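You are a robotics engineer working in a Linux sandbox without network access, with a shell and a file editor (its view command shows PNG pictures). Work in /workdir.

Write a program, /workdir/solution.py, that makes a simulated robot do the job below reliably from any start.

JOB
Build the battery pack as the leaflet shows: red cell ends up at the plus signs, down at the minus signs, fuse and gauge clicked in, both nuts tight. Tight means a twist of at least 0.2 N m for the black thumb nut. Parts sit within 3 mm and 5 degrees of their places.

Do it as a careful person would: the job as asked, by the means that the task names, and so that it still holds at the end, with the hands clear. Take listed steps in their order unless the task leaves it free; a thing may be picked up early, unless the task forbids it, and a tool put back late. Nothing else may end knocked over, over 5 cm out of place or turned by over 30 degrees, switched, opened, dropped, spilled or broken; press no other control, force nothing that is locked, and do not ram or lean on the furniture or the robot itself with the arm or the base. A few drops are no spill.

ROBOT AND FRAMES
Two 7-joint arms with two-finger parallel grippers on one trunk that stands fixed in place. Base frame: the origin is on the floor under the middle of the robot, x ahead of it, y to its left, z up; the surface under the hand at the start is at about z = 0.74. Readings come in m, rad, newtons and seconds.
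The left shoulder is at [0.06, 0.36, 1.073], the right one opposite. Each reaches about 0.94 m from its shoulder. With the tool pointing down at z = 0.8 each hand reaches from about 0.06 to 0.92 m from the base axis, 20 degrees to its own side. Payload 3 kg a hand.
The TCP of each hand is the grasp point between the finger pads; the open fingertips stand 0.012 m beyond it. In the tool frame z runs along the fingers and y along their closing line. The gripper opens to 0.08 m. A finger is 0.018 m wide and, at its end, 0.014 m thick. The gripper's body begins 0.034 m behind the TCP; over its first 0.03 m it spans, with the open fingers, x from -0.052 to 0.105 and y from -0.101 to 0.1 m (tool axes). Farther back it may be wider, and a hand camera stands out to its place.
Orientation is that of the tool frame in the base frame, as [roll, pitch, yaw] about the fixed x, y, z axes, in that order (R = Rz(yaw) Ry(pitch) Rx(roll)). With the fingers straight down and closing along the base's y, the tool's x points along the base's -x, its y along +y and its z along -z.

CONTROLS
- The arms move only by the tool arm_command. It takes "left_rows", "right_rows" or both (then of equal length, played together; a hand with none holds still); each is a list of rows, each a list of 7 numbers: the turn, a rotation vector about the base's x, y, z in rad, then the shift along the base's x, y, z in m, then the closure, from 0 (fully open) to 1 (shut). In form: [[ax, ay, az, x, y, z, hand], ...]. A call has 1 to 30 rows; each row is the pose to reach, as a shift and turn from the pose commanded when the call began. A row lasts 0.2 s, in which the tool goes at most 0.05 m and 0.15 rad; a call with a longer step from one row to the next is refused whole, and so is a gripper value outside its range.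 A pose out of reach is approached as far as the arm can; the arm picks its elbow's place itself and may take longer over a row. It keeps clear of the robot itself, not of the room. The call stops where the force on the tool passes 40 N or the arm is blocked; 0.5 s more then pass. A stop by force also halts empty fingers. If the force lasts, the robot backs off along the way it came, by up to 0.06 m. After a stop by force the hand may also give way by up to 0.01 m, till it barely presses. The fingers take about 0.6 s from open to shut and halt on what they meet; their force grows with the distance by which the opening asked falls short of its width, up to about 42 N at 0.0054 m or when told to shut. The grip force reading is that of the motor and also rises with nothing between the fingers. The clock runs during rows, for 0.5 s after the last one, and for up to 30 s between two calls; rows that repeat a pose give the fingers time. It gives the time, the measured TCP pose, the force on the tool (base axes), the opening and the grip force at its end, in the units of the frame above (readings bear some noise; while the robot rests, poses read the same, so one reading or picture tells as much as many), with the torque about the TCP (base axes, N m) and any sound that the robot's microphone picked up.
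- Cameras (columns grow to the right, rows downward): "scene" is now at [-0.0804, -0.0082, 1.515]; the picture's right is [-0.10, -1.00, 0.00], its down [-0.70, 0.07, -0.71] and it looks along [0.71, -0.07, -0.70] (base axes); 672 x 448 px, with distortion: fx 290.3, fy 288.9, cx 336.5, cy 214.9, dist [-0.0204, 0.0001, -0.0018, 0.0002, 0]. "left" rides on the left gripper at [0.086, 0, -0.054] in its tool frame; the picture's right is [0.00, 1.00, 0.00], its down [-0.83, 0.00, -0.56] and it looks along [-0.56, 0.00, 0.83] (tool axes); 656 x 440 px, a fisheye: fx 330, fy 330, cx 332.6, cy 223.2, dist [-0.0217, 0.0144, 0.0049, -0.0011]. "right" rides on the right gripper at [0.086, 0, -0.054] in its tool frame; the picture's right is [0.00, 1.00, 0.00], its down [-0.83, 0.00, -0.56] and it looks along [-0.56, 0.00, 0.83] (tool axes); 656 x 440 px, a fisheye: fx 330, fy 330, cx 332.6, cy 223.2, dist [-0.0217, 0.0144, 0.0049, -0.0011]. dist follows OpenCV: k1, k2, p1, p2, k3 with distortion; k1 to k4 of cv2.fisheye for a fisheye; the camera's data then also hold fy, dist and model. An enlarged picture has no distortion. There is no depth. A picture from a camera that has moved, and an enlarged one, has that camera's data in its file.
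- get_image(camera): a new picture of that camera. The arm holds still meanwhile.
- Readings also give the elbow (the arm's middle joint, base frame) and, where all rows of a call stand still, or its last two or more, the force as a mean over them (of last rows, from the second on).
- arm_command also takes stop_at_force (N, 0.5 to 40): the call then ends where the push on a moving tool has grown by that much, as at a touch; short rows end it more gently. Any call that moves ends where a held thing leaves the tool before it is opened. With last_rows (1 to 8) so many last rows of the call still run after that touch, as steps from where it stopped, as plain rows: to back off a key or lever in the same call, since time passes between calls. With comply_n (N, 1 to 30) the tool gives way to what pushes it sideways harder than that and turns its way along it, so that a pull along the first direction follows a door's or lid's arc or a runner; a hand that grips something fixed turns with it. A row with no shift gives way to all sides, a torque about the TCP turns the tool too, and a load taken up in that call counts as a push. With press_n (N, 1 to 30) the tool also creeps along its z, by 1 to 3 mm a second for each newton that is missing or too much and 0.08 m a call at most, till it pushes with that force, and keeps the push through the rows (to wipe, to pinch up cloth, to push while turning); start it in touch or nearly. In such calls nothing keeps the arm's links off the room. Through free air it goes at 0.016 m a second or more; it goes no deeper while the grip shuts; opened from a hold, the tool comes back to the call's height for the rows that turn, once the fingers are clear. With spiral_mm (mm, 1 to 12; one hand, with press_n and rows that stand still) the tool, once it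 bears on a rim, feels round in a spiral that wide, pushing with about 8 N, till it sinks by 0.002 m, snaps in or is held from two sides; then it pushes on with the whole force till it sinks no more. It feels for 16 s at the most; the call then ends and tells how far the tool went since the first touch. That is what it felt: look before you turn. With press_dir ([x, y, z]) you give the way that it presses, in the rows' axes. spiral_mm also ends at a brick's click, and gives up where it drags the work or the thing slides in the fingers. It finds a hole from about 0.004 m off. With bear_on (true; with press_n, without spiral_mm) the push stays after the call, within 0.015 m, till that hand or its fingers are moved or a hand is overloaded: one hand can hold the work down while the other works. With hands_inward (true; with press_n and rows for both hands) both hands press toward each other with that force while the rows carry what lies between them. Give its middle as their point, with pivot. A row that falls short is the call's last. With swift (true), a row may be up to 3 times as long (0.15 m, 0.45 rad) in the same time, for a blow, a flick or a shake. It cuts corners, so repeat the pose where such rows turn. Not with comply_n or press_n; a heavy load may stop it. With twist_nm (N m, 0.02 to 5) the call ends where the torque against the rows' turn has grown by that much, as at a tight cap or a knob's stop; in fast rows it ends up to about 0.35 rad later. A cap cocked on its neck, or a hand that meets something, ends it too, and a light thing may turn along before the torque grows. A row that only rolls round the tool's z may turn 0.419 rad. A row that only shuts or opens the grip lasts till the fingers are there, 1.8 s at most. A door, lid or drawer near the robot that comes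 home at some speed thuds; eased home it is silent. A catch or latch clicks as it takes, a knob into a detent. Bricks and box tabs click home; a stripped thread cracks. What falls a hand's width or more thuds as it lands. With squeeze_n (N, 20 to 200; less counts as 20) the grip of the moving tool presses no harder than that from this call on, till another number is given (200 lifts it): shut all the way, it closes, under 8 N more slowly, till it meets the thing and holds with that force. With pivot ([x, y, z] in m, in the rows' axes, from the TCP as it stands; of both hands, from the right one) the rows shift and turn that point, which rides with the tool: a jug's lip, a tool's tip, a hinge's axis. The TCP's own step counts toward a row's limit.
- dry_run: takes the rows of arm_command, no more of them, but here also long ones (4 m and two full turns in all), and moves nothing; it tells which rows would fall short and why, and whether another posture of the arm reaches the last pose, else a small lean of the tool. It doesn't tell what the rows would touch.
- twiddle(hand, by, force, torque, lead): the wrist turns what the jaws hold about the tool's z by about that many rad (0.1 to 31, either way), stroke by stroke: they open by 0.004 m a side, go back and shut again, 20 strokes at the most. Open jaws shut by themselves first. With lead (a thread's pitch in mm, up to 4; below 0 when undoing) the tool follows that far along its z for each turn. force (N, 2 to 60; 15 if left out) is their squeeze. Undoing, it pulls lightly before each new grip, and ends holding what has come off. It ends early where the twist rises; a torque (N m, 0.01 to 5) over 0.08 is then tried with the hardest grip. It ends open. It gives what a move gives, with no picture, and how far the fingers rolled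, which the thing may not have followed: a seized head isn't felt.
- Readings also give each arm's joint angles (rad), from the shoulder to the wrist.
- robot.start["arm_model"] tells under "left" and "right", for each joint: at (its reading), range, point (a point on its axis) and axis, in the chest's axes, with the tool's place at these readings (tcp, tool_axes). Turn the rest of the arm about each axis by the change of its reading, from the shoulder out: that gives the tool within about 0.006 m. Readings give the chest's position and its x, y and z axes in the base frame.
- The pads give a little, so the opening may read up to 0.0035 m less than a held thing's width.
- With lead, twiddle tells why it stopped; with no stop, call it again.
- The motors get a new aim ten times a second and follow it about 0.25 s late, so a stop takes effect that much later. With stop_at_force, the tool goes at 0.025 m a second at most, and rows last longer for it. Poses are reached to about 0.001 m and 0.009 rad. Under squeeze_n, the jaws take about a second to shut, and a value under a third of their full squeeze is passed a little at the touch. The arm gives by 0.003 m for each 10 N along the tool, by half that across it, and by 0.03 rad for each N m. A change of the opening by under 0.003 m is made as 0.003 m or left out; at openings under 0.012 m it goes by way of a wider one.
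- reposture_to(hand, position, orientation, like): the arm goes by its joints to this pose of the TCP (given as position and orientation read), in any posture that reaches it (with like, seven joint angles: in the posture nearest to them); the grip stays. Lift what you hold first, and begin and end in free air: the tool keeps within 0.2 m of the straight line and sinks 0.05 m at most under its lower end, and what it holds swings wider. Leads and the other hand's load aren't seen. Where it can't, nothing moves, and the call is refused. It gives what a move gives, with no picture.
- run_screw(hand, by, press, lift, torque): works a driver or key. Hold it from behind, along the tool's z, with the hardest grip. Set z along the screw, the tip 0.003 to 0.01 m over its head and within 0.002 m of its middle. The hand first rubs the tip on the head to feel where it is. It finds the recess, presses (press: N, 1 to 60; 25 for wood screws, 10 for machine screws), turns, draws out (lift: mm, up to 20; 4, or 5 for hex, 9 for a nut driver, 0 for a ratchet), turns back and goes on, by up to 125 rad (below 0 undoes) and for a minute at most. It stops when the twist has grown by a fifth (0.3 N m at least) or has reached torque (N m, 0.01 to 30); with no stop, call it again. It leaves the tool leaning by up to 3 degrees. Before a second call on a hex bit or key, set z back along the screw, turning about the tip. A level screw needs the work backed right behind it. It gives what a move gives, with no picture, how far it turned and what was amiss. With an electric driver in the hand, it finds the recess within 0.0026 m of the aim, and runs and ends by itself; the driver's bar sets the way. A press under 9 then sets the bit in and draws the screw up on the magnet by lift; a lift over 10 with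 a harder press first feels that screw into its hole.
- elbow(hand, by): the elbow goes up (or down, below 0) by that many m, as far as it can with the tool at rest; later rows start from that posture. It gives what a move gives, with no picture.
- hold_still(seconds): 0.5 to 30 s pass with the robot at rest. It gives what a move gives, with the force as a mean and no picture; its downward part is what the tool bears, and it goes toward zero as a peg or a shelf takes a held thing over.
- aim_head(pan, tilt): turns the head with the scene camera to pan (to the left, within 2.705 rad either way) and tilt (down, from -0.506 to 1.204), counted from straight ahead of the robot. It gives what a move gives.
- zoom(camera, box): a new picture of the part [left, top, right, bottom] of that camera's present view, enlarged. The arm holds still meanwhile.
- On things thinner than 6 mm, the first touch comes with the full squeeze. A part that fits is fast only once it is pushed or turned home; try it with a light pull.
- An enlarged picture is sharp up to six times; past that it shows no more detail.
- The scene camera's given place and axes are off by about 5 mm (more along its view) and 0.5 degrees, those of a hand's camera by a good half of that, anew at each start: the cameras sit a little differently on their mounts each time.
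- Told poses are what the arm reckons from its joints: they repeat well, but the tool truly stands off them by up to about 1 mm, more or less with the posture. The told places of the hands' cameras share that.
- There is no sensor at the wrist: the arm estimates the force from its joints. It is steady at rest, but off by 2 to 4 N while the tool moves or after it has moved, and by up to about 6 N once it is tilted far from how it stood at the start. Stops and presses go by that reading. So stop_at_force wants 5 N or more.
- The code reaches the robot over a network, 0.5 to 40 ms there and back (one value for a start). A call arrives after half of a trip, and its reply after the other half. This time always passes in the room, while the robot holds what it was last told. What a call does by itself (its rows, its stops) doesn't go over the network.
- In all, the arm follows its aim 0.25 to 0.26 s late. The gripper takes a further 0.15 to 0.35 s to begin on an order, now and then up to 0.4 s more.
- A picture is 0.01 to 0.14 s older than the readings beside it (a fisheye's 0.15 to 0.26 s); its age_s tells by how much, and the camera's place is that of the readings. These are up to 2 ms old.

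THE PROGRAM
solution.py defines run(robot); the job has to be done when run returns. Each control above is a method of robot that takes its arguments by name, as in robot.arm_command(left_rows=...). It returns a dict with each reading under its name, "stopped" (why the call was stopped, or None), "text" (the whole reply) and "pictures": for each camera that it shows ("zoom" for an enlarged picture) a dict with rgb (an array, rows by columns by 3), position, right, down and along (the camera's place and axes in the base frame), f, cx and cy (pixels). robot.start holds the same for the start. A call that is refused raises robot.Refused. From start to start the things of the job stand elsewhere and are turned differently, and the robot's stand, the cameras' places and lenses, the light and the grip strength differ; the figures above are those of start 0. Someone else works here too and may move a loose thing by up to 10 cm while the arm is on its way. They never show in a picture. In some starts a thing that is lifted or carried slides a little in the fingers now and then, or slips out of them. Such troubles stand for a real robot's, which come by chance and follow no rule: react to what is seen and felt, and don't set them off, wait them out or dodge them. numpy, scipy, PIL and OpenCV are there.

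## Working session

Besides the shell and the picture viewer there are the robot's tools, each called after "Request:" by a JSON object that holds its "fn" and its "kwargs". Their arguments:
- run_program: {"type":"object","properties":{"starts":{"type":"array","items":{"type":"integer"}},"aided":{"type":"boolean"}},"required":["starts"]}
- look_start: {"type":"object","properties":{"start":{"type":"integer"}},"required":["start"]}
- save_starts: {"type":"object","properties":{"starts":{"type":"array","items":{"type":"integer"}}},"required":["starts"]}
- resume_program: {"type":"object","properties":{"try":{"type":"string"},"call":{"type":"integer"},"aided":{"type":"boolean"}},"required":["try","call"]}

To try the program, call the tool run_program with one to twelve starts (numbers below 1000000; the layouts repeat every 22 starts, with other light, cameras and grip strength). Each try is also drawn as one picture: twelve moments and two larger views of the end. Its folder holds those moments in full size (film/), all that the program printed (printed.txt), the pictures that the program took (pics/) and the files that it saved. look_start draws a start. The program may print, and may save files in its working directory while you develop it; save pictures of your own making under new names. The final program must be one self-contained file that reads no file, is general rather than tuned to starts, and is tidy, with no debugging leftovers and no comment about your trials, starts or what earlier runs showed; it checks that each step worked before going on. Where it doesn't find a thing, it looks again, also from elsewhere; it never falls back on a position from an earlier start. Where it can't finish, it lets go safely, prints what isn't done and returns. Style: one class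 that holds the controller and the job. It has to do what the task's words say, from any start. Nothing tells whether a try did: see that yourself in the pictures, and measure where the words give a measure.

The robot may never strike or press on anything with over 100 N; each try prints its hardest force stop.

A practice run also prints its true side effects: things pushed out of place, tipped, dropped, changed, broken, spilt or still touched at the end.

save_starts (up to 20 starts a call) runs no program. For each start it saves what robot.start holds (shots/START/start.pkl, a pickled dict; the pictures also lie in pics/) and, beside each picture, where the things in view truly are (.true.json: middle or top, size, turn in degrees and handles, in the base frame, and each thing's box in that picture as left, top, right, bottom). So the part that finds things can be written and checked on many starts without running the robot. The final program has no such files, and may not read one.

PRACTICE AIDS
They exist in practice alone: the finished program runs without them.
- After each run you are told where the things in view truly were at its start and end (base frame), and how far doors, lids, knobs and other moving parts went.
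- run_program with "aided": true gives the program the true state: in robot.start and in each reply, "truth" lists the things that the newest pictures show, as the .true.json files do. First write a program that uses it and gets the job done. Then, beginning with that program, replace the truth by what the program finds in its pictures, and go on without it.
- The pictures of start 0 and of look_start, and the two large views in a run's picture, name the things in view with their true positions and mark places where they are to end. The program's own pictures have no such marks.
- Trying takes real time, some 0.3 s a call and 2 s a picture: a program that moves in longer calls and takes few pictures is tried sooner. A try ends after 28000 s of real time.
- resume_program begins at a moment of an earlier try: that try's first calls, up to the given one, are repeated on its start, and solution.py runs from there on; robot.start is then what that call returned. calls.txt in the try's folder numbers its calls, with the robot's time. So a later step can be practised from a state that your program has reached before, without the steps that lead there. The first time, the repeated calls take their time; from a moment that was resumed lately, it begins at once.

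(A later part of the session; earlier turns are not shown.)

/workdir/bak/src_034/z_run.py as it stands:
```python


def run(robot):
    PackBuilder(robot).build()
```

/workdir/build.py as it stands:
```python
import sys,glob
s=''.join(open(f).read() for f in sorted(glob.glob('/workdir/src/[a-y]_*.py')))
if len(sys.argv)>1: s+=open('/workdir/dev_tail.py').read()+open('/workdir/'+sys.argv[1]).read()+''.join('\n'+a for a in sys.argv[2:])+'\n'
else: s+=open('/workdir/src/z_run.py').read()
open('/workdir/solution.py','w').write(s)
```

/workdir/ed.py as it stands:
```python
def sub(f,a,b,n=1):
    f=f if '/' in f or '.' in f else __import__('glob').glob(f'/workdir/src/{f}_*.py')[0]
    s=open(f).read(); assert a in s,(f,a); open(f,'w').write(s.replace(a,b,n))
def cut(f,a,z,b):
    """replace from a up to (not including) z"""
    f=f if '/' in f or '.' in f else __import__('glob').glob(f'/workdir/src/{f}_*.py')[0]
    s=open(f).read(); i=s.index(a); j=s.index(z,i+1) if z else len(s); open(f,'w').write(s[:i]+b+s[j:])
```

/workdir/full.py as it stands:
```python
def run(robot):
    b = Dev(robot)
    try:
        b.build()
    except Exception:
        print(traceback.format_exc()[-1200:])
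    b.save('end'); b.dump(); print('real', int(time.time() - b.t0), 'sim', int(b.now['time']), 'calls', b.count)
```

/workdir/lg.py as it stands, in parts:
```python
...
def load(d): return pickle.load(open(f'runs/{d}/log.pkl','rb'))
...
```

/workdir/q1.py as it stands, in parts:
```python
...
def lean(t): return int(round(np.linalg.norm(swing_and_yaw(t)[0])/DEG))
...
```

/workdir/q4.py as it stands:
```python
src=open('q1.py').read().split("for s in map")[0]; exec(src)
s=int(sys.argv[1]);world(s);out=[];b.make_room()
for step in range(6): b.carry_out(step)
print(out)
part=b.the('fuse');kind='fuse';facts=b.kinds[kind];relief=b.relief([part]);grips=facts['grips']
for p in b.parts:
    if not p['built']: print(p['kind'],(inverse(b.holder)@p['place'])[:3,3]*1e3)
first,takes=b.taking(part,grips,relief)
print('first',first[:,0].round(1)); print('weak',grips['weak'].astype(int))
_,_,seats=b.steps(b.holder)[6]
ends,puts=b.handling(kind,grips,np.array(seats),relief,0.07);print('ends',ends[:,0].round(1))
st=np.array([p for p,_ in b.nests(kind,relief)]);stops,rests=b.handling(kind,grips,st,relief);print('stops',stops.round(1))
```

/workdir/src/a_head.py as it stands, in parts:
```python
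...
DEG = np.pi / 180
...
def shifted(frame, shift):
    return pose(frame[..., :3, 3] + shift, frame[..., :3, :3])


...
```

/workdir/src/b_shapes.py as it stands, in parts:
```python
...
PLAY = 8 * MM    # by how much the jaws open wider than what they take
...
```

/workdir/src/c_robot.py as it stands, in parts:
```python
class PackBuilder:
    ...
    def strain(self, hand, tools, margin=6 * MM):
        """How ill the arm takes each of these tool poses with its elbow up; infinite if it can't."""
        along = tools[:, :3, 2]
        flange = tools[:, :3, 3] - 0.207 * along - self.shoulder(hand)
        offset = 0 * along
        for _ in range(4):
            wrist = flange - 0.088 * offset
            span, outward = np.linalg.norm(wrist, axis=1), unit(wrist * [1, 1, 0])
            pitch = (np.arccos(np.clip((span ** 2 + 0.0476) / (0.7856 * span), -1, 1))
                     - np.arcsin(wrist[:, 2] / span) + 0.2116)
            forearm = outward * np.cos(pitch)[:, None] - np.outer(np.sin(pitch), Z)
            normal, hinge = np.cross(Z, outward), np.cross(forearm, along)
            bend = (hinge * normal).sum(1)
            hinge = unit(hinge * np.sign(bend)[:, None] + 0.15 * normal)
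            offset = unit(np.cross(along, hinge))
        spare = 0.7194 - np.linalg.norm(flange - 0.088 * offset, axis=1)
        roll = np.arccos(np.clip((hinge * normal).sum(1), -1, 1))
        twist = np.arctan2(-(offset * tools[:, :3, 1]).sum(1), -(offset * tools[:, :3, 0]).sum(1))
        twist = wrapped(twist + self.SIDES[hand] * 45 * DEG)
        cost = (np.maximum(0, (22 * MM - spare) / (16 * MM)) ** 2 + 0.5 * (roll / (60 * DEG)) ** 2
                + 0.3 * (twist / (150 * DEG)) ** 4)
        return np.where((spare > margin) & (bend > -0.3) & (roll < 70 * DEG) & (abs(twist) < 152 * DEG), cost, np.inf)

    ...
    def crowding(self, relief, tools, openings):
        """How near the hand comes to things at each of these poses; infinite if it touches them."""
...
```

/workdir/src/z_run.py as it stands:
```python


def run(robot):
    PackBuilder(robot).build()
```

```bash
cd /workdir; export OMP_NUM_THREADS=1; cat >> q4.py <<'E'
for g in np.flatnonzero(grips['weak']):
    for sp in facts['spins']:
        t=st[0]@sp@grips['frames'][g]
        if t[2,2]<-0.55: print(g,'lean',lean(t),'dir',t[:3,2].round(2),'camz',t[2,0].round(2),'first',first[1,0,g].round(1),'strain',b.strain('right',t[None]),b.strain('right',shifted(t,.05*Z)[None]),b.strain('left',t[None]),'crowd',b.crowding(relief,t[None],np.array([grips['widths'][g]+PLAY])))
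E
python q4.py 7 | tail -22
```

```text
  [0.  0.  0.  0.1 0.1 0.2 0.2 0.4 0.4 inf inf inf inf inf inf inf inf inf inf inf inf inf inf inf inf inf inf inf inf inf inf inf inf inf inf inf inf inf inf inf inf]
  [0.  0.  0.  0.  0.1 0.1 0.1 0.2 0.2 inf inf inf inf inf inf inf inf inf inf inf inf inf inf inf inf inf inf inf inf inf inf inf inf inf inf inf inf inf inf inf inf]]]
15 lean 56 dir [-0.83 -0.   -0.56] camz -0.83 first 1.2 strain [inf] [inf] [inf] crowd [inf]
15 lean 56 dir [ 0.83  0.   -0.56] camz -0.83 first 1.2 strain [inf] [inf] [inf] crowd [inf]
17 lean 50 dir [-0.77 -0.   -0.64] camz -0.77 first 2.0 strain [0.23] [0.18] [inf] crowd [inf]
17 lean 50 dir [ 0.77  0.   -0.64] camz -0.77 first 2.0 strain [inf] [inf] [inf] crowd [inf]
19 lean 44 dir [-0.7  -0.   -0.72] camz -0.7 first inf strain [0.18] [0.18] [inf] crowd [inf]
19 lean 44 dir [ 0.69  0.   -0.72] camz -0.69 first inf strain [inf] [inf] [inf] crowd [inf]
21 lean 40 dir [-0.64 -0.   -0.77] camz -0.64 first inf strain [0.18] [0.18] [inf] crowd [inf]
21 lean 40 dir [ 0.64  0.   -0.77] camz -0.64 first inf strain [inf] [inf] [inf] crowd [inf]
23 lean 37 dir [-0.6 -0.  -0.8] camz -0.6 first inf strain [0.18] [0.18] [inf] crowd [inf]
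23 lean 37 dir [ 0.6  0.  -0.8] camz -0.6 first inf strain [inf] [inf] [inf] crowd [0.5]
32 lean 56 dir [-0.83 -0.   -0.56] camz 0.83 first inf strain [inf] [inf] [inf] crowd [inf]
32 lean 56 dir [ 0.83  0.   -0.56] camz 0.83 first inf strain [inf] [inf] [inf] crowd [0.5]
34 lean 50 dir [-0.77 -0.   -0.64] camz 0.77 first inf strain [0.05] [0.] [inf] crowd [inf]
34 lean 50 dir [ 0.77  0.   -0.64] camz 0.77 first inf strain [inf] [inf] [inf] crowd [0.5]
36 lean 44 dir [-0.7  -0.   -0.72] camz 0.7 first inf strain [0.] [0.] [inf] crowd [inf]
36 lean 44 dir [ 0.69  0.   -0.72] camz 0.69 first inf strain [inf] [inf] [inf] crowd [0.]
38 lean 40 dir [-0.64 -0.   -0.77] camz 0.64 first inf strain [0.] [0.] [inf] crowd [inf]
38 lean 40 dir [ 0.64  0.   -0.77] camz 0.64 first inf strain [inf] [inf] [inf] crowd [0.]
40 lean 37 dir [-0.6 -0.  -0.8] camz 0.6 first inf strain [0.] [0.] [inf] crowd [inf]
40 lean 37 dir [ 0.6  0.  -0.8] camz 0.6 first inf strain [inf] [inf] [inf] crowd [0.]
```

```bash
cd /workdir; python - <<'E'
import pickle
s=pickle.load(open('shots/7/start.pkl','rb'))
m=s['arm_model']['right']
print(type(m), m.keys() if isinstance(m,dict) else '')
for j in (m['joints'] if isinstance(m,dict) and 'joints' in m else m): print(j)
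E
grep -h "HOP fuse\|HOP gauge" runs/02[0-4]_start8/log.txt; export OMP_NUM_THREADS=1; (python q1.py 0 1 2 3 4 > /tmp/a.txt &  python q1.py 5 6 8 9 10 > /tmp/b.txt; wait); cat /tmp/a.txt /tmp/b.txt
```

```text
<class 'dict'> dict_keys(['at', 'range', 'point', 'axis', 'slides', 'tcp', 'tool_axes'])
at
range
point
axis
slides
tcp
tool_axes
[280 506s] HOP fuse right stage rough cost 9.81 lean 8 7 from [197.6 -26.1   3.4] tilt 89.5 yaw 138.7 real 13
[290 525s] HOP fuse right stage rough cost 10.54 lean 6 7 from [197.9 -26.2   3.4] tilt 89.5 yaw 138.1 real 29
[298 540s] HOP fuse right stage  cost 10.30 lean 1 0 from [184.2 -24.9   3.4] tilt 89.0 yaw 100.2 real 44
[312 564s] HOP fuse left nest  cost 6.60 lean 46 38 from [ 69.3 -90.3   2.8] tilt 89.6 yaw 60.1 real 70
[395 668s] HOP fuse left stage  cost 9.79 lean 15 15 from [-186.6    3.3    3. ] tilt 89.7 yaw 31.0 real 207
[409 693s] HOP fuse left nest  cost 7.17 lean 46 38 from [-190.4    9.5    2.6] tilt 89.7 yaw -119.4 real 234
[494 797s] HOP fuse left stage  cost 9.79 lean 15 15 from [-187.1    3.5    3. ] tilt 89.6 yaw -149.6 real 354
[508 821s] HOP fuse left nest  cost 7.16 lean 46 38 from [-189.6    9.4    2.3] tilt 89.7 yaw 59.8 real 378
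[280 506s] HOP fuse right stage rough cost 10.76 lean 23 22 from [197.6 -26.1   3.4] tilt 89.5 yaw 138.7 real 2
[295 534s] HOP fuse left nest  cost 6.57 lean 50 37 from [ 70.7 -88.2   3. ] tilt 89.8 yaw 59.1 real 23
[328 580s] HOP fuse right goal  cost 0.00 lean 1 0 from [165.  -35.7   8.7] tilt 0.8 yaw 0.3 real 70
[328 580s] HOP fuse right goal  cost 0.00 lean 1 0 from [165.  -35.7   8.7] tilt 0.8 yaw 0.3 real 1
0 24 s |2s| fraL14/14(0.1) linL30/30(1.6) linL28/28~>s(4.4) linR0/0(0.2) boaR19/22(1.1) fusL46/38>n(7.3) fusR14/14(0.2) gauR0/0>s(7.4) gauL45/45>n(4.4) gauL14/14(0.1) hooR7/7(0.8) nutR0/0(0.0) nutR22/22(0.9)
1 28 s holL0/0>s(3.0) linR30/30>s(4.1) |10s| holL0/0(0.0) fraL14/14(0.1) linR0/0(0.1) linL0/0(0.2) boaR14/14(0.4) fusR22/22~>s(10.9) fusL34/53>n(5.6) fusR14/14(0.2) gauR22/22~>s(7.9) gauL45/45>n(4.4) gauL14/14(0.1) hooR14/14(0.1) nutR0/0(0.0) nutR22/22(0.9)
2 15 s |4s| fraL23/22(3.9) linL0/0(0.0) linL0/0(0.0) boaR0/0(0.0) fusR22/22~>s(10.7) fusR50/37>n(6.4) fusR0/0(0.0) gauR45/45>n(6.4) gauR7/7(0.3) hooR1/0(0.0) nutR0/0(0.0) nutR7/7(0.1)
3 15 s |3s| fraL7/7(0.0) linL0/0(0.0) linL0/0(0.0) boaR5/0(0.2) fusR22/22~>s(9.3) fusL34/56>n(5.2) fusR0/0(0.0) gauR0/0>s(7.5) gauL45/45>n(4.5) gauL0/0(0.0) hooR0/0(0.0) nutR0/0(0.0) nutR0/0(0.0)
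4 23 s holR7/7>s(3.1) linR37/37~>s(6.5) |12s| holR7/7(0.0) celR38/38(3.1) celL30/30(3.3) celL0/0>n(3.5) fraL22/22>s(6.8) fraR14/14(0.6) linR14/14(0.9) linR30/30(1.4) boaR19/22(0.5) fusR0/0>s(10.3) fusR46/38>n(7.3) fusR14/14(0.5) gauR45/45>n(5.1) gauR7/7(0.0) hooR30/30>s(5.1) hooR14/14(1.6) nutR7/7(0.1) nutR30/30(1.7)
5 16 s linR7/7>s(4.3) |5s| fraL14/14>s(3.4) fraR7/7(0.0) linR0/0(0.0) linR0/0(0.0) boaR6/0(0.1) fusR22/22~>s(10.7) fusR50/34>n(6.7) fusR0/0(0.0) gauR0/0>s(8.2) gauR45/45>n(4.6) gauR7/7(0.3) hooR0/0(0.0) nutR0/0(0.0) nutR14/14(0.3)
6 14 s |3s| fraL22/22(4.5) linR0/0(0.0) linR14/14(0.4) boaR10/0(0.2) fusR15/15>s(10.2) fusR50/34>n(7.0) fusR0/0(0.0) gauR15/15>s(7.8) gauR45/45>n(4.6) gauR7/7(0.3) hooR0/0(0.0) nutR0/0(0.0) nutR0/0(0.0)
8 16 s |3s| fraL7/7(0.0) linL0/0(0.0) linL0/0(0.0) boaR4/0(0.3) fusR22/22~>s(11.4) fusL50/37>n(6.6) fusR0/0(0.0) gauR30/30>s(9.5) gauR45/45>n(4.7) gauR7/7(0.3) hooR0/0(0.0) nutR0/0(0.0) nutR22/22(1.2)
9 22 s |3s| fraL7/7(0.1) linL0/0(0.0) linL14/14(0.6) boaR0/0(0.0) fusR22/22~>s(10.9) fusR50/37>n(6.4) fusR0/0(0.0) gauR22/22~>s(8.0) gauL45/45>n(4.5) gauL0/0(0.0) hooR7/7(0.3) nutR0/0(0.0) nutR0/0(0.1)
10 15 s |4s| fraL7/7(0.0) linL0/0(0.0) linR30/30(1.8) boaL14/14(0.1) fusR15/15>s(11.8) fusR46/38>n(7.8) fusR30/30(1.2) gauR15/15>s(8.9) gauL45/45>n(4.6) gauL0/0(0.0) hooR14/14>s(3.5) hooL7/7(0.0) nutR7/7(0.1) nutR0/0>s(3.0) nutL0/0(0.0)
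```

```bash
cd /workdir; python - <<'E'
import pickle,numpy as np
s=pickle.load(open('shots/7/start.pkl','rb'))
m=s['arm_model']['right']
for k in m: print(k, m[k])
E
python build.py full.py
```

```text
at [0.03334, -0.37647, 0.08203, 2.61642, 0.0384, 0.90129, 0.08273]
range [[-2.86234, 2.86234], [-1.72788, 1.72788], [-2.86234, 2.86234], [0.10472, 3.03687], [-2.86234, 2.86234], [-0.57596, 3.12414], [-3.64774, 2.07694]]
point [[0.06, -0.36, 0.0], [0.06, -0.36, 0.0], [-0.0561, -0.3639, 0.2939], [0.0201, -0.3546, 0.3241], [0.3707, -0.3212, 0.1503], [0.3707, -0.3212, 0.1503], [0.4583, -0.3137, 0.0432]]
axis [[0.0, 0.0, 1.0], [-0.0333, 0.9994, 0.0], [-0.3675, -0.0122, 0.93], [-0.1094, 0.9935, -0.0302], [0.7809, 0.0672, -0.621], [-0.0858, 0.9963, -0.0001], [-0.0005, -0.0002, -1.0]]
slides [False, False, False, False, False, False, False]
tcp [0.4583, -0.3137, -0.0568]
tool_axes [[-1.0, -0.0031, 0.0005], [-0.0031, 1.0, -0.0002], [-0.0005, -0.0002, -1.0]]
```

```bash
cd /workdir; export OMP_NUM_THREADS=1; python - <<'E'
from ed import *
sub('c','''+ 0.3 * (twist / (150 * DEG)) ** 4)
        return np.where((spare > margin) & (bend > -0.3) &''','''+ np.minimum(0, (bend + 0.25) / 0.15) ** 2 + 0.3 * (twist / (150 * DEG)) ** 4)
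        return np.where((spare > margin) & (bend > -0.48) &''')
E
python build.py full.py; python q1.py 7 3
```

```text
7 12 s |3s| fraL7/7(0.0) linR7/7(0.1) linR0/0(0.5) boaR0/0(2.0) fusR15/15>s(12.0) fusR50/34>n(8.7) fusR0/0(0.0) gauR45/45>n(4.8) gauR7/7(0.3) hooR0/0(0.0) nutR0/0(0.0) nutR0/0(0.0)
3 15 s |3s| fraL7/7(0.0) linL0/0(0.0) linL0/0(0.0) boaR5/0(0.2) fusR22/22~>s(9.3) fusL34/56>n(5.2) fusR0/0(0.0) gauR40/50>n(7.3) gauR7/7(0.3) hooR0/0(0.0) nutR0/0(0.0) nutR0/0(0.0)
```

Request:
{"fn": "run_program", "kwargs": {"starts": [0,1,2,3,4,5,6,7,8,9,10]}}

```text
start 0: the program ran to its end; ended at 580 s after 291 calls; force stops 0; side effects: none; picture: runs/035_start0/film.png
truly, at the start (base frame, m): pack cell middle [0.616, 0.32, 0.78], turned -173.0 degrees; pack cell middle [0.65, 0.281, 0.78], turned -90.0 degrees; pack cell middle [0.65, 0.227, 0.78], turned -90.0 degrees; pack cell middle [0.627, 0.103, 0.78], turned -4.0 degrees; pack cell middle [0.712, 0.335, 0.78], turned -90.0 degrees; pack cell middle [0.754, 0.292, 0.78], turned -77.0 degrees; pack cell middle [0.737, 0.218, 0.78], turned 151.0 degrees; pack cell middle [0.712, 0.173, 0.78], turned -90.0 degrees; cell frame middle [0.836, 0.216, 0.758], turned 178.0 degrees; link plate middle [0.704, -0.047, 0.753], turned 2.0 degrees; link plate middle [0.882, 0.102, 0.753], turned -54.0 degrees; protection board middle [0.607, -0.315, 0.759], turned 58.0 degrees; pack hood middle [0.853, -0.362, 0.764], turned -92.0 degrees; pack fuse middle [0.705, -0.201, 0.751], turned -122.0 degrees; gauge module middle [0.705, -0.426, 0.746], turned 9.0 degrees; black thumb nut middle [0.766, -0.279, 0.756], turned 34.0 degrees
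truly, at the end (base frame, m): pack cell middle [0.787, 0.036, 0.786], turned 127.0 degrees; pack cell middle [0.787, 0.012, 0.786], turned -120.0 degrees; pack cell middle [0.638, 0.042, 0.757], turned -162.0 degrees; pack cell middle [0.763, -0.012, 0.786], turned -19.0 degrees; pack cell middle [0.763, -0.035, 0.786], turned -119.0 degrees; pack cell middle [0.787, -0.012, 0.786], turned -92.0 degrees; pack cell middle [0.763, 0.036, 0.786], turned 46.0 degrees; pack cell middle [0.763, 0.013, 0.786], turned -104.0 degrees; cell frame middle [0.836, 0.216, 0.758], turned 178.0 degrees; link plate middle [0.704, -0.047, 0.753], turned 2.0 degrees; link plate middle [0.882, 0.102, 0.753], turned -54.0 degrees; protection board middle [0.607, -0.315, 0.759], turned 58.0 degrees; pack hood middle [0.853, -0.362, 0.764], turned -92.0 degrees; pack fuse middle [0.705, -0.201, 0.751], turned -122.0 degrees; gauge module middle [0.705, -0.426, 0.746], turned 9.0 degrees; black thumb nut middle [0.766, -0.279, 0.756], turned 34.0 degrees
[147] the cell slipped out of the fingers
[156] FORGET cell [-76.7 -46.6 111.6] tilt 0.0 yaw 81.4
[158]   now cell [-135.4  -76.9   32. ] tilt 0.0 yaw 90.0 missing []
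[166] the cell slipped out of the fingers
[175] FORGET cell [-63.8 -39.5 111. ] tilt 0.3 yaw 102.5
[290]   now gauge [423.7 -70.2  -2. ] tilt 89.4 yaw 98.7 missing ['cell']
[290] Stopped: there is no way to fit the cells with the red end down. Not done: cells with the red end down, frame, link plates, board, fuse, gauge, hood, thumb nuts.
[291] real 655 sim 579 calls 291

start 1: the program ran to its end; ended at 661 s after 355 calls; force stops 0; side effects: none; picture: runs/035_start1/film.png
truly, at the start (base frame, m): pack cell middle [0.603, 0.34, 0.78], turned 26.0 degrees; pack cell middle [0.65, 0.281, 0.78], turned -90.0 degrees; pack cell middle [0.65, 0.227, 0.78], turned -90.0 degrees; pack cell middle [0.61, 0.146, 0.78], turned -67.0 degrees; pack cell middle [0.712, 0.335, 0.78], turned -90.0 degrees; pack cell middle [0.739, 0.291, 0.78], turned 30.0 degrees; pack cell middle [0.712, 0.227, 0.78], turned -90.0 degrees; pack cell middle [0.712, 0.173, 0.78], turned -90.0 degrees; cell frame middle [0.837, 0.181, 0.758], turned 164.0 degrees; link plate middle [0.858, -0.021, 0.753], turned 37.0 degrees; link plate middle [0.683, -0.104, 0.753], turned 75.0 degrees; protection board middle [0.624, -0.332, 0.755], turned 21.0 degrees; pack hood middle [0.828, -0.235, 0.764], turned -90.0 degrees; pack fuse middle [0.854, -0.125, 0.751], turned -153.0 degrees; gauge module middle [0.891, -0.267, 0.754], turned 102.0 degrees; black thumb nut middle [0.738, -0.296, 0.756], turned -90.0 degrees
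truly, at the end (base frame, m): pack cell middle [0.787, 0.037, 0.789], turned -33.0 degrees; pack cell middle [0.763, -0.036, 0.788], turned -121.0 degrees; pack cell middle [0.787, -0.035, 0.788], turned -104.0 degrees; pack cell middle [0.763, -0.011, 0.788], turned -78.0 degrees; pack cell middle [0.787, 0.013, 0.789], turned -121.0 degrees; pack cell middle [0.787, -0.011, 0.788], turned 1.0 degrees; pack cell middle [0.763, 0.037, 0.789], turned 166.0 degrees; pack cell middle [0.763, 0.012, 0.789], turned -104.0 degrees; cell frame middle [0.775, 0.0, 0.82], turned 90.0 degrees; link plate middle [0.775, 0.024, 0.826], turned 90.0 degrees; link plate middle [0.775, -0.024, 0.825], turned 90.0 degrees; protection board middle [0.775, 0.0, 0.838], turned -90.0 degrees; pack hood middle [0.828, -0.235, 0.764], turned -90.0 degrees; pack fuse middle [0.854, -0.125, 0.751], turned -153.0 degrees; gauge module middle [0.891, -0.267, 0.754], turned 102.0 degrees; black thumb nut middle [0.738, -0.296, 0.756], turned -90.0 degrees
[354] Stopped: there is no way to fit the fuse. Not done: fuse, gauge, hood, thumb nuts.
[355] real 721 sim 661 calls 355

start 2: the program ran to its end; ended at 544 s after 295 calls; force stops 0; side effects: pack cell on the floor; picture: runs/035_start2/film.png
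truly, at the start (base frame, m): pack cell middle [0.566, 0.337, 0.78], turned -169.0 degrees; pack cell middle [0.6, 0.281, 0.78], turned -90.0 degrees; pack cell middle [0.6, 0.227, 0.78], turned -90.0 degrees; pack cell middle [0.546, 0.16, 0.78], turned 123.0 degrees; pack cell middle [0.662, 0.335, 0.78], turned -90.0 degrees; pack cell middle [0.692, 0.266, 0.78], turned -157.0 degrees; pack cell middle [0.662, 0.227, 0.78], turned -90.0 degrees; pack cell middle [0.662, 0.173, 0.78], turned -90.0 degrees; cell frame middle [0.777, 0.221, 0.758], turned -76.0 degrees; link plate middle [0.612, 0.086, 0.753], turned 83.0 degrees; link plate middle [0.549, -0.088, 0.753], turned -93.0 degrees; protection board middle [0.567, -0.337, 0.755], turned -56.0 degrees; pack hood middle [0.82, -0.349, 0.764], turned 136.0 degrees; pack fuse middle [0.711, -0.201, 0.751], turned 52.0 degrees; gauge module middle [0.699, -0.398, 0.75], turned -127.0 degrees; black thumb nut middle [0.688, -0.296, 0.756], turned -90.0 degrees
truly, at the end (base frame, m): pack cell middle [0.713, -0.012, 0.786], turned 161.0 degrees; pack cell middle [0.6, 0.281, 0.78], turned -90.0 degrees; pack cell middle [0.6, 0.227, 0.78], turned -90.0 degrees; pack cell middle [0.225, -0.132, 0.009], turned -31.0 degrees; pack cell middle [0.662, 0.335, 0.78], turned -90.0 degrees; pack cell middle [0.737, -0.011, 0.786], turned -171.0 degrees; pack cell middle [0.664, 0.21, 0.789], turned -86.0 degrees; pack cell middle [0.662, 0.172, 0.781], turned -90.0 degrees; cell frame middle [0.777, 0.221, 0.758], turned -76.0 degrees; link plate middle [0.612, 0.086, 0.753], turned 83.0 degrees; link plate middle [0.549, -0.088, 0.753], turned -93.0 degrees; protection board middle [0.567, -0.337, 0.755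], turned -56.0 degrees; pack hood middle [0.82, -0.349, 0.764], turned 136.0 degrees; pack fuse middle [0.711, -0.201, 0.751], turned 52.0 degrees; gauge module middle [0.699, -0.398, 0.75], turned -127.0 degrees; black thumb nut middle [0.688, -0.296, 0.756], turned -90.0 degrees
[68] the cell slipped out of the fingers
[76] FORGET cell [-198.3  -53.1  117.9] tilt 0.2 yaw -1.9
[161]   now gauge [399.3 -24.    2.4] tilt 79.2 yaw -36.6 missing ['cell']
[168] the cell slipped out of the fingers
[177] FORGET cell [-139.9 -156.3  108.3] tilt 0.3 yaw 88.3
[280]   now gauge [399.3 -24.    2.4] tilt 79.2 yaw -36.6 missing ['cell']
[294] Stopped: there is no way to fit the cells with the red end up. Not done: cells with the red end up, cells with the red end down, frame, link plates, board, fuse, gauge, hood, thumb nuts.
[295] real 621 sim 543 calls 295

start 3: the program ran to its end; ended at 746 s after 418 calls; force stops 0; side effects: none; picture: runs/035_start3/film.png
truly, at the start (base frame, m): pack cell middle [0.522, 0.277, 0.78], turned -146.0 degrees; pack cell middle [0.55, 0.181, 0.78], turned -90.0 degrees; pack cell middle [0.55, 0.127, 0.78], turned -90.0 degrees; pack cell middle [0.516, 0.003, 0.78], turned 99.0 degrees; pack cell middle [0.612, 0.235, 0.78], turned -90.0 degrees; pack cell middle [0.612, 0.181, 0.78], turned -90.0 degrees; pack cell middle [0.647, 0.151, 0.78], turned -114.0 degrees; pack cell middle [0.612, 0.073, 0.78], turned -90.0 degrees; cell frame middle [0.786, 0.169, 0.758], turned -175.0 degrees; link plate middle [0.685, 0.064, 0.753], turned 125.0 degrees; link plate middle [0.541, -0.22, 0.753], turned 106.0 degrees; protection board middle [0.544, -0.401, 0.762], turned 81.0 degrees; pack hood middle [0.728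, -0.335, 0.764], turned -90.0 degrees; pack fuse middle [0.6, -0.287, 0.751], turned -169.0 degrees; gauge module middle [0.603, -0.48, 0.754], turned -76.0 degrees; black thumb nut middle [0.72, -0.441, 0.756], turned -146.0 degrees
truly, at the end (base frame, m): pack cell middle [0.663, -0.064, 0.786], turned 94.0 degrees; pack cell middle [0.687, -0.136, 0.786], turned -118.0 degrees; pack cell middle [0.663, -0.088, 0.786], turned -104.0 degrees; pack cell middle [0.687, -0.064, 0.786], turned 54.0 degrees; pack cell middle [0.687, -0.088, 0.786], turned -105.0 degrees; pack cell middle [0.687, -0.112, 0.786], turned -120.0 degrees; pack cell middle [0.663, -0.112, 0.786], turned -144.0 degrees; pack cell middle [0.663, -0.136, 0.786], turned -92.0 degrees; cell frame middle [0.675, -0.1, 0.818], turned 90.0 degrees; link plate middle [0.675, -0.124, 0.824], turned 90.0 degrees; link plate middle [0.675, -0.076, 0.824], turned 90.0 degrees; protection board middle [0.675, -0.1, 0.836], turned -90.0 degrees; pack hood middle [0.728, -0.335, 0.764], turned -90.0 degrees; pack fuse middle [0.657, -0.265, 0.758], turned 90.0 degrees; gauge module middle [0.603, -0.48, 0.754], turned -76.0 degrees; black thumb nut middle [0.72, -0.441, 0.756], turned -146.0 degrees
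[147] the cell slipped out of the fingers
[156] FORGET cell [-47.7 -32.8 112. ] tilt 0.2 yaw 81.0
[158]   now cell [-112.   -48.1   32. ] tilt 0.0 yaw 90.0 missing []
[214] FORGET board [ 302.2 -131.2    7.3] tilt 5.0 yaw 171.1
[216]   now board [ 289.7 -102.5    7.6] tilt 5.9 yaw 165.2 missing []
[241] FORGET fuse [191.4 -74.4   3.1] tilt 89.4 yaw 100.6
[247]   now fuse [188.7 -83.7   3.6] tilt 89.2 yaw 113.9 missing []
[306] FORGET fuse [165.6 -35.7  12.5] tilt 6.1 yaw 0.1
[417]   now board [ 1.1  0.7 81.2] tilt 0.1 yaw -0.1 missing ['fuse']
[417] Stopped: there is no way to fit the fuse. Not done: fuse, gauge, hood, thumb nuts.
[418] real 816 sim 746 calls 418

start 4: the program ran to its end; ended at 456 s after 232 calls; force stops 0; side effects: none; picture: runs/035_start4/film.png
truly, at the start (base frame, m): pack cell middle [0.663, 0.242, 0.78], turned -137.0 degrees; pack cell middle [0.7, 0.181, 0.78], turned -90.0 degrees; pack cell middle [0.7, 0.127, 0.78], turned -90.0 degrees; pack cell middle [0.655, 0.046, 0.78], turned -78.0 degrees; pack cell middle [0.762, 0.235, 0.78], turned -90.0 degrees; pack cell middle [0.789, 0.185, 0.78], turned -86.0 degrees; pack cell middle [0.796, 0.148, 0.78], turned 97.0 degrees; pack cell middle [0.762, 0.073, 0.78], turned -90.0 degrees; cell frame middle [0.884, 0.157, 0.758], turned -120.0 degrees; link plate middle [0.73, 0.003, 0.753], turned -139.0 degrees; link plate middle [0.908, -0.114, 0.753], turned -23.0 degrees; protection board middle [0.68, -0.326, 0.763], turned -61.0 degrees; pack hood middle [0.922, -0.368, 0.764], turned -6.0 degrees; pack fuse middle [0.822, -0.313, 0.751], turned 72.0 degrees; gauge module middle [0.746, -0.485, 0.754], turned 158.0 degrees; black thumb nut middle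 [0.843, -0.442, 0.756], turned 25.0 degrees
truly, at the end (base frame, m): pack cell middle [0.813, -0.064, 0.786], turned -138.0 degrees; pack cell middle [0.813, -0.136, 0.786], turned -180.0 degrees; pack cell middle [0.813, -0.087, 0.786], turned -90.0 degrees; pack cell middle [0.813, -0.112, 0.786], turned -48.0 degrees; pack cell middle [0.837, -0.135, 0.786], turned -121.0 degrees; pack cell middle [0.837, -0.112, 0.787], turned -72.0 degrees; pack cell middle [0.837, -0.064, 0.786], turned -8.0 degrees; pack cell middle [0.837, -0.088, 0.786], turned -90.0 degrees; cell frame middle [0.825, -0.1, 0.818], turned -90.0 degrees; link plate middle [0.826, -0.124, 0.824], turned 0.0 degrees; link plate middle [0.908, -0.114, 0.753], turned -23.0 degrees; protection board middle [0.68, -0.326, 0.763], turned -61.0 degrees; pack hood middle [0.922, -0.368, 0.764], turned -6.0 degrees; pack fuse middle [0.822, -0.313, 0.751], turned 72.0 degrees; gauge module middle [0.746, -0.485, 0.754], turned 158.0 degrees; black thumb nut middle [0.843, -0.442, 0.756], turned 25.0 degrees
[231] Stopped: there is no way to fit the link plates. Not done: link plates, board, fuse, gauge, hood, thumb nuts.
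[232] real 524 sim 456 calls 232

start 5: the program ran to its end; ended at 499 s after 256 calls; force stops 0; side effects: none; picture: runs/035_start5/film.png
truly, at the start (base frame, m): pack cell middle [0.602, 0.25, 0.78], turned 42.0 degrees; pack cell middle [0.65, 0.181, 0.78], turned -90.0 degrees; pack cell middle [0.65, 0.127, 0.78], turned -90.0 degrees; pack cell middle [0.664, 0.015, 0.78], turned 12.0 degrees; pack cell middle [0.712, 0.235, 0.78], turned -90.0 degrees; pack cell middle [0.712, 0.181, 0.78], turned -90.0 degrees; pack cell middle [0.751, 0.162, 0.78], turned 103.0 degrees; pack cell middle [0.712, 0.073, 0.78], turned -90.0 degrees; cell frame middle [0.847, 0.137, 0.758], turned -52.0 degrees; link plate middle [0.642, -0.119, 0.753], turned -19.0 degrees; link plate middle [0.847, -0.161, 0.753], turned -1.0 degrees; protection board middle [0.673, -0.388, 0.763], turned 104.0 degrees; pack hood middle [0.806, -0.416, 0.764], turned -98.0 degrees; pack fuse middle [0.737, -0.225, 0.751], turned 109.0 degrees; gauge module middle [0.707, -0.494, 0.752], turned 42.0 degrees; black thumb nut middle [0.885, -0.378, 0.756], turned 133.0 degrees
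truly, at the end (base frame, m): pack cell middle [0.764, -0.064, 0.786], turned 26.0 degrees; pack cell middle [0.787, -0.136, 0.786], turned 126.0 degrees; pack cell middle [0.763, -0.087, 0.786], turned -120.0 degrees; pack cell middle [0.787, -0.112, 0.787], turned -6.0 degrees; pack cell middle [0.764, -0.136, 0.786], turned -123.0 degrees; pack cell middle [0.764, -0.112, 0.786], turned -125.0 degrees; pack cell middle [0.788, -0.063, 0.786], turned 164.0 degrees; pack cell middle [0.788, -0.088, 0.786], turned -105.0 degrees; cell frame middle [0.776, -0.099, 0.818], turned 90.0 degrees; link plate middle [0.776, -0.123, 0.824], turned 91.0 degrees; link plate middle [0.776, -0.075, 0.824], turned -90.0 degrees; protection board middle [0.776, -0.1, 0.836], turned -90.0 degrees; pack hood middle [0.806, -0.416, 0.764], turned -98.0 degrees; pack fuse middle [0.647, -0.001, 0.751], turned 60.0 degrees; gauge module middle [0.708, -0.494, 0.752], turned 41.0 degrees; black thumb nut middle [0.885, -0.378, 0.756], turned 133.0 degrees
[255] Stopped: there is no way to fit the fuse. Not done: fuse, gauge, hood, thumb nuts.
[256] real 621 sim 499 calls 256

start 6: the program ran to its end; ended at 549 s after 321 calls; force stops 0; side effects: none; picture: runs/035_start6/film.png
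truly, at the start (base frame, m): pack cell middle [0.642, 0.262, 0.78], turned -113.0 degrees; pack cell middle [0.65, 0.181, 0.78], turned -90.0 degrees; pack cell middle [0.65, 0.127, 0.78], turned -90.0 degrees; pack cell middle [0.612, 0.092, 0.78], turned 149.0 degrees; pack cell middle [0.712, 0.235, 0.78], turned -90.0 degrees; pack cell middle [0.712, 0.181, 0.78], turned -90.0 degrees; pack cell middle [0.753, 0.123, 0.78], turned 77.0 degrees; pack cell middle [0.712, 0.073, 0.78], turned -90.0 degrees; cell frame middle [0.846, 0.069, 0.758], turned 74.0 degrees; link plate middle [0.67, -0.093, 0.753], turned 119.0 degrees; link plate middle [0.626, 0.002, 0.753], turned -55.0 degrees; protection board middle [0.616, -0.413, 0.76], turned 87.0 degrees; pack hood middle [0.828, -0.335, 0.764], turned -90.0 degrees; pack fuse middle [0.707, -0.227, 0.751], turned 86.0 degrees; gauge module middle [0.871, -0.446, 0.754], turned -117.0 degrees; black thumb nut middle [0.738, -0.396, 0.756], turned -90.0 degrees
truly, at the end (base frame, m): pack cell middle [0.787, -0.064, 0.786], turned -53.0 degrees; pack cell middle [0.763, -0.136, 0.786], turned 177.0 degrees; pack cell middle [0.764, -0.088, 0.786], turned -121.0 degrees; pack cell middle [0.787, -0.112, 0.786], turned 119.0 degrees; pack cell middle [0.787, -0.136, 0.786], turned 3.0 degrees; pack cell middle [0.764, -0.064, 0.786], turned -90.0 degrees; pack cell middle [0.763, -0.112, 0.786], turned 33.0 degrees; pack cell middle [0.787, -0.088, 0.786], turned -104.0 degrees; cell frame middle [0.775, -0.1, 0.818], turned 90.0 degrees; link plate middle [0.775, -0.124, 0.824], turned 0.0 degrees; link plate middle [0.775, -0.076, 0.824], turned 0.0 degrees; protection board middle [0.776, -0.1, 0.836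], turned -90.0 degrees; pack hood middle [0.828, -0.335, 0.764], turned -90.0 degrees; pack fuse middle [0.645, -0.182, 0.751], turned -30.0 degrees; gauge module middle [0.871, -0.446, 0.754], turned -117.0 degrees; black thumb nut middle [0.738, -0.396, 0.756], turned -90.0 degrees
[292] no way for the right hand
[292] no way for the right hand
[320] Stopped: there is no way to fit the fuse. Not done: fuse, gauge, hood, thumb nuts.
[321] real 628 sim 549 calls 321

start 7: the program ran to its end; ended at 459 s after 251 calls; force stops 0; side effects: none; picture: runs/035_start7/film.png
truly, at the start (base frame, m): pack cell middle [0.51, 0.219, 0.78], turned -70.0 degrees; pack cell middle [0.55, 0.131, 0.78], turned -90.0 degrees; pack cell middle [0.55, 0.077, 0.78], turned -90.0 degrees; pack cell middle [0.52, 0.019, 0.78], turned 129.0 degrees; pack cell middle [0.612, 0.185, 0.78], turned -90.0 degrees; pack cell middle [0.652, 0.103, 0.78], turned -179.0 degrees; pack cell middle [0.64, 0.057, 0.78], turned -162.0 degrees; pack cell middle [0.612, 0.023, 0.78], turned -90.0 degrees; cell frame middle [0.765, 0.117, 0.758], turned -100.0 degrees; link plate middle [0.76, -0.212, 0.753], turned 46.0 degrees; link plate middle [0.595, -0.245, 0.753], turned -175.0 degrees; protection board middle [0.535, -0.374, 0.755], turned -26.0 degrees; pack hood middle [0.807, -0.417, 0.764], turned -175.0 degrees; pack fuse middle [0.709, -0.37, 0.751], turned -56.0 degrees; gauge module middle [0.623, -0.584, 0.746], turned 54.0 degrees; black thumb nut middle [0.644, -0.483, 0.756], turned 82.0 degrees
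truly, at the end (base frame, m): pack cell middle [0.663, -0.114, 0.786], turned -51.0 degrees; pack cell middle [0.687, -0.185, 0.786], turned -104.0 degrees; pack cell middle [0.566, 0.046, 0.757], turned 86.0 degrees; pack cell middle [0.687, -0.161, 0.786], turned 100.0 degrees; pack cell middle [0.687, -0.138, 0.786], turned -120.0 degrees; pack cell middle [0.687, -0.114, 0.786], turned -89.0 degrees; pack cell middle [0.663, -0.162, 0.786], turned -177.0 degrees; pack cell middle [0.663, -0.138, 0.786], turned -105.0 degrees; cell frame middle [0.765, 0.117, 0.758], turned -100.0 degrees; link plate middle [0.76, -0.212, 0.753], turned 46.0 degrees; link plate middle [0.595, -0.245, 0.753], turned -175.0 degrees; protection board middle [0.535, -0.374, 0.755], turned -26.0 degrees; pack hood middle [0.807, -0.417, 0.764], turned -175.0 degrees; pack fuse middle [0.709, -0.37, 0.751], turned -56.0 degrees; gauge module middle [0.623, -0.584, 0.746], turned 54.0 degrees; black thumb nut middle [0.644, -0.483, 0.756], turned 82.0 degrees
[152] the cell slipped out of the fingers
[161] FORGET cell [-213.8 -118.4  107.6] tilt 0.7 yaw 1.5
[250]   now gauge [432.2 -54.1  -1.2] tilt 87.2 yaw 143.9 missing ['cell']
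[250] Stopped: there is no way to fit the cells with the red end down. Not done: cells with the red end down, frame, link plates, board, fuse, gauge, hood, thumb nuts.
[251] real 545 sim 459 calls 251

start 8: the program ran to its end; ended at 459 s after 246 calls; force stops 0; side effects: none; picture: runs/035_start8/film.png
truly, at the start (base frame, m): pack cell middle [0.488, 0.271, 0.78], turned 107.0 degrees; pack cell middle [0.55, 0.231, 0.78], turned -90.0 degrees; pack cell middle [0.55, 0.177, 0.78], turned -90.0 degrees; pack cell middle [0.566, 0.097, 0.78], turned 4.0 degrees; pack cell middle [0.612, 0.285, 0.78], turned -90.0 degrees; pack cell middle [0.612, 0.231, 0.78], turned -90.0 degrees; pack cell middle [0.637, 0.164, 0.78], turned 173.0 degrees; pack cell middle [0.612, 0.123, 0.78], turned -90.0 degrees; cell frame middle [0.708, 0.204, 0.758], turned -90.0 degrees; link plate middle [0.585, 0.033, 0.753], turned -42.0 degrees; link plate middle [0.756, 0.071, 0.753], turned -91.0 degrees; protection board middle [0.532, -0.405, 0.758], turned 68.0 degrees; pack hood middle [0.728, -0.285, 0.764], turned -90.0 degrees; pack fuse middle [0.65, -0.25, 0.751], turned 49.0 degrees; gauge module middle [0.702, -0.393, 0.754], turned 70.0 degrees; black thumb nut middle [0.627, -0.329, 0.756], turned 28.0 degrees
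truly, at the end (base frame, m): pack cell middle [0.663, -0.014, 0.786], turned 107.0 degrees; pack cell middle [0.687, -0.038, 0.786], turned -105.0 degrees; pack cell middle [0.687, -0.086, 0.786], turned -104.0 degrees; pack cell middle [0.687, -0.062, 0.786], turned -11.0 degrees; pack cell middle [0.663, -0.086, 0.786], turned -120.0 degrees; pack cell middle [0.687, -0.014, 0.786], turned -135.0 degrees; pack cell middle [0.663, -0.062, 0.786], turned 159.0 degrees; pack cell middle [0.663, -0.038, 0.786], turned -105.0 degrees; cell frame middle [0.676, -0.05, 0.818], turned 90.0 degrees; link plate middle [0.676, -0.027, 0.824], turned -90.0 degrees; link plate middle [0.675, -0.075, 0.824], turned -90.0 degrees; protection board middle [0.675, -0.05, 0.836], turned -90.0 degrees; pack hood middle [0.728, -0.285, 0.764], turned -90.0 degrees; pack fuse middle [0.584, -0.123, 0.751], turned -30.0 degrees; gauge module middle [0.702, -0.393, 0.754], turned 70.0 degrees; black thumb nut middle [0.627, -0.329, 0.756], turned 28.0 degrees
[245] Stopped: there is no way to fit the fuse. Not done: fuse, gauge, hood, thumb nuts.
[246] real 545 sim 459 calls 246

start 9: the program ran to its end; ended at 353 s after 193 calls; force stops 0; side effects: none; picture: runs/035_start9/film.png
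truly, at the start (base frame, m): pack cell middle [0.543, 0.335, 0.78], turned 180.0 degrees; pack cell middle [0.6, 0.281, 0.78], turned -90.0 degrees; pack cell middle [0.6, 0.227, 0.78], turned -90.0 degrees; pack cell middle [0.599, 0.136, 0.78], turned -152.0 degrees; pack cell middle [0.662, 0.335, 0.78], turned -90.0 degrees; pack cell middle [0.662, 0.281, 0.78], turned -90.0 degrees; pack cell middle [0.662, 0.227, 0.78], turned -90.0 degrees; pack cell middle [0.662, 0.173, 0.78], turned -90.0 degrees; cell frame middle [0.765, 0.196, 0.758], turned 47.0 degrees; link plate middle [0.825, 0.083, 0.753], turned 170.0 degrees; link plate middle [0.589, 0.041, 0.753], turned 61.0 degrees; protection board middle [0.801, -0.379, 0.755], turned 166.0 degrees; pack hood middle [0.575, -0.364, 0.764], turned 75.0 degrees; pack fuse middle [0.691, -0.139, 0.751], turned 114.0 degrees; gauge module middle [0.874, -0.245, 0.751], turned 170.0 degrees; black thumb nut middle [0.698, -0.275, 0.756], turned -14.0 degrees
truly, at the end (base frame, m): pack cell middle [0.737, 0.036, 0.786], turned 120.0 degrees; pack cell middle [0.6, 0.281, 0.78], turned -90.0 degrees; pack cell middle [0.6, 0.227, 0.78], turned -90.0 degrees; pack cell middle [0.713, -0.012, 0.786], turned -168.0 degrees; pack cell middle [0.662, 0.335, 0.78], turned -90.0 degrees; pack cell middle [0.646, 0.308, 0.772], turned 155.0 degrees; pack cell middle [0.737, -0.012, 0.786], turned -104.0 degrees; pack cell middle [0.662, 0.173, 0.78], turned -90.0 degrees; cell frame middle [0.765, 0.196, 0.758], turned 47.0 degrees; link plate middle [0.825, 0.083, 0.753], turned 170.0 degrees; link plate middle [0.589, 0.041, 0.753], turned 61.0 degrees; protection board middle [0.801, -0.379, 0.755], turned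 166.0 degrees; pack hood middle [0.575, -0.364, 0.764], turned 75.0 degrees; pack fuse middle [0.691, -0.139, 0.751], turned 114.0 degrees; gauge module middle [0.874, -0.245, 0.751], turned 170.0 degrees; black thumb nut middle [0.698, -0.275, 0.756], turned -14.0 degrees
[81] the cell slipped out of the fingers
[89] FORGET cell [-257.9  -55.4  113. ] tilt 0.2 yaw 84.4
[178]   now gauge [247.9 147.7   3.7] tilt 88.2 yaw -99.8 missing ['cell']
[192] Stopped: there is no way to fit the cells with the red end up. Not done: cells with the red end up, cells with the red end down, frame, link plates, board, fuse, gauge, hood, thumb nuts.
[193] real 488 sim 352 calls 193

start 10: the program ran to its end; ended at 381 s after 198 calls; force stops 0; side effects: none; picture: runs/035_start10/film.png
truly, at the start (base frame, m): pack cell middle [0.617, 0.419, 0.78], turned 73.0 degrees; pack cell middle [0.65, 0.331, 0.78], turned -90.0 degrees; pack cell middle [0.65, 0.277, 0.78], turned -90.0 degrees; pack cell middle [0.658, 0.15, 0.78], turned -128.0 degrees; pack cell middle [0.712, 0.385, 0.78], turned -90.0 degrees; pack cell middle [0.712, 0.331, 0.78], turned -90.0 degrees; pack cell middle [0.739, 0.287, 0.78], turned -152.0 degrees; pack cell middle [0.712, 0.223, 0.78], turned -90.0 degrees; cell frame middle [0.806, 0.326, 0.758], turned 95.0 degrees; link plate middle [0.689, 0.048, 0.753], turned -142.0 degrees; link plate middle [0.6, 0.027, 0.753], turned 171.0 degrees; protection board middle [0.655, -0.185, 0.763], turned -90.0 degrees; pack hood middle [0.862, -0.261, 0.764], turned 66.0 degrees; pack fuse middle [0.822, -0.123, 0.751], turned 8.0 degrees; gauge module middle [0.743, -0.348, 0.75], turned 119.0 degrees; black thumb nut middle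 [0.738, -0.246, 0.756], turned -90.0 degrees
truly, at the end (base frame, m): pack cell middle [0.763, 0.086, 0.786], turned -62.0 degrees; pack cell middle [0.65, 0.331, 0.78], turned -90.0 degrees; pack cell middle [0.65, 0.277, 0.78], turned -90.0 degrees; pack cell middle [0.763, 0.039, 0.786], turned -143.0 degrees; pack cell middle [0.712, 0.385, 0.78], turned -90.0 degrees; pack cell middle [0.716, 0.248, 0.757], turned 93.0 degrees; pack cell middle [0.787, 0.039, 0.786], turned 178.0 degrees; pack cell middle [0.712, 0.223, 0.78], turned -90.0 degrees; cell frame middle [0.806, 0.326, 0.758], turned 95.0 degrees; link plate middle [0.689, 0.048, 0.753], turned -142.0 degrees; link plate middle [0.6, 0.027, 0.753], turned 171.0 degrees; protection board middle [0.655, -0.185, 0.763], turned -90.0 degrees; pack hood middle [0.862, -0.261, 0.764], turned 66.0 degrees; pack fuse middle [0.822, -0.123, 0.751], turned 8.0 degrees; gauge module middle [0.743, -0.348, 0.75], turned 119.0 degrees; black thumb nut middle [0.738, -0.246, 0.756], turned -90.0 degrees
[55] the cell slipped out of the fingers
[63] FORGET cell [-218.7  -52.5  121.6] tilt 0.3 yaw -6.2
[157]   now gauge [398.8 -35.2   2.4] tilt 81.5 yaw -150.5 missing ['cell']
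[197] Stopped: there is no way to fit the cells with the red end up. Not done: cells with the red end up, cells with the red end down, frame, link plates, board, fuse, gauge, hood, thumb nuts.
[198] real 501 sim 380 calls 198
```

```bash
cd /workdir; for s in 0 2 3 7 9 10; do echo "== $s"; grep -n -B7 -A1 "PRINT the cell slipped" runs/035_start$s/log.txt | grep -v "lower\|STATE\|^--" | cut -c1-200; done; sed -n 145,149p runs/035_start0/calls.txt | cut -c1-300
```

```text
== 0
88-[139 266s] HOP cell right goal  cost 0.85 lean 14 14 from [-226.9 -125.    32. ] tilt 0.0 yaw 90.0 real 409
89-[142 275s]     fit cell v 142 0.76 moved [0.5 0.1 0. ] [ 0.  0. -0.]
92-[146 280s]   jaws 0.00 -> 17.20
93-[147 282s]   reply: the held thing left the tool {}
94:PRINT the cell slipped out of the fingers
95-[149 285s]   jaws 30.00 -> 29.90
104-[158 300s] HOP cell right goal  cost 0.57 lean 7 7 from [-135.4  -76.9   32. ] tilt 0.0 yaw 90.0 real 437
105-[161 308s]     fit cell v 161 0.76 moved [ 1.1 -0.7 -0. ] [0. 0. 0.]
108-[165 314s]   jaws 0.00 -> 17.20
109-[166 316s]   reply: the held thing left the tool {}
110:PRINT the cell slipped out of the fingers
111-[168 318s]   jaws 30.00 -> 29.90
== 2
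16-[61 134s] HOP cell left goal  cost 0.00 lean 0 0 from [-227.5  -63.    32.5] tilt 0.0 yaw -0.0 real 270
17-[63 138s]     fit cell v 63 0.78 moved [ 0.2 -0.7  0. ] [-0. -0.  0.]
20-[67 143s]   jaws 0.00 -> 17.30
21-[68 145s]   reply: the held thing left the tool {}
22:PRINT the cell slipped out of the fingers
23-[70 147s]   jaws 30.00 -> 30.10
33-[161 295s] HOP cell right goal  cost 0.00 lean 0 0 from [-159.9 -178.8   32.5] tilt 0.0 yaw 90.0 real 425
34-[163 300s]     fit cell v 163 0.85 moved [-1.2  0.3  0. ] [ 0.  0. -0.]
37-[167 306s]   jaws 0.00 -> 17.30
38-[168 307s]   reply: the held thing left the tool {}
39:PRINT the cell slipped out of the fingers
40-[169 309s]   reply: None {'heard': 'thud, thud'}
== 3
88-[139 269s] HOP cell left goal  cost 0.03 lean 7 7 from [-173.1  -63.2   32. ] tilt 0.0 yaw 90.0 real 388
89-[142 276s]     fit cell v 142 0.84 moved [ 1.2 -0.1  0. ] [-0. -0. -0.]
92-[146 282s]   jaws 0.00 -> 17.20
93-[147 284s]   reply: the held thing left the tool {}
94:PRINT the cell slipped out of the fingers
95-[149 287s]   jaws 30.00 -> 30.00
== 7
90-[145 282s] HOP cell right goal  cost 0.03 lean 8 7 from [-226.7 -124.9   32.2] tilt 0.7 yaw 0.0 real 398
91-[147 285s]     fit cell v 147 0.79 moved [0.9 0.3 0. ] [-0. -0. -0.]
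94-[151 290s]   jaws 0.00 -> 17.30
95-[152 292s]   reply: the held thing left the tool {}
96:PRINT the cell slipped out of the fingers
97-[154 294s]   jaws 30.00 -> 29.90
== 9
28-[74 156s] HOP cell left goal  cost 0.03 lean 7 7 from [-281.1  -63.1   32.5] tilt 0.0 yaw 90.0 real 301
29-[76 160s]     fit cell v 76 0.89 moved [ 0.5  0.3 -0. ] [ 0. -0. -0.]
32-[80 165s]   jaws 0.00 -> 17.20
33-[81 167s]   reply: the held thing left the tool {}
34:PRINT the cell slipped out of the fingers
35-[83 170s]   jaws 30.00 -> 30.00
== 10
4-[47 102s] HOP cell left goal  cost 0.00 lean 0 0 from [-280.5  -63.    32.5] tilt 0.0 yaw 0.0 real 238
5-[50 114s]     fit cell v 50 0.81 moved [0.2 0.6 0. ] [-0. -0.  0.]
8-[54 120s]   jaws 0.00 -> 17.50
9-[55 121s]   reply: the held thing left the tool {}
10:PRINT the cell slipped out of the fingers
11-[57 124s]   jaws 30.00 -> 30.00
145 279.0 s arm_command
146 279.9 s arm_command
147 282.2 s arm_command
148 283.5 s arm_command
149 284.6 s arm_command
```

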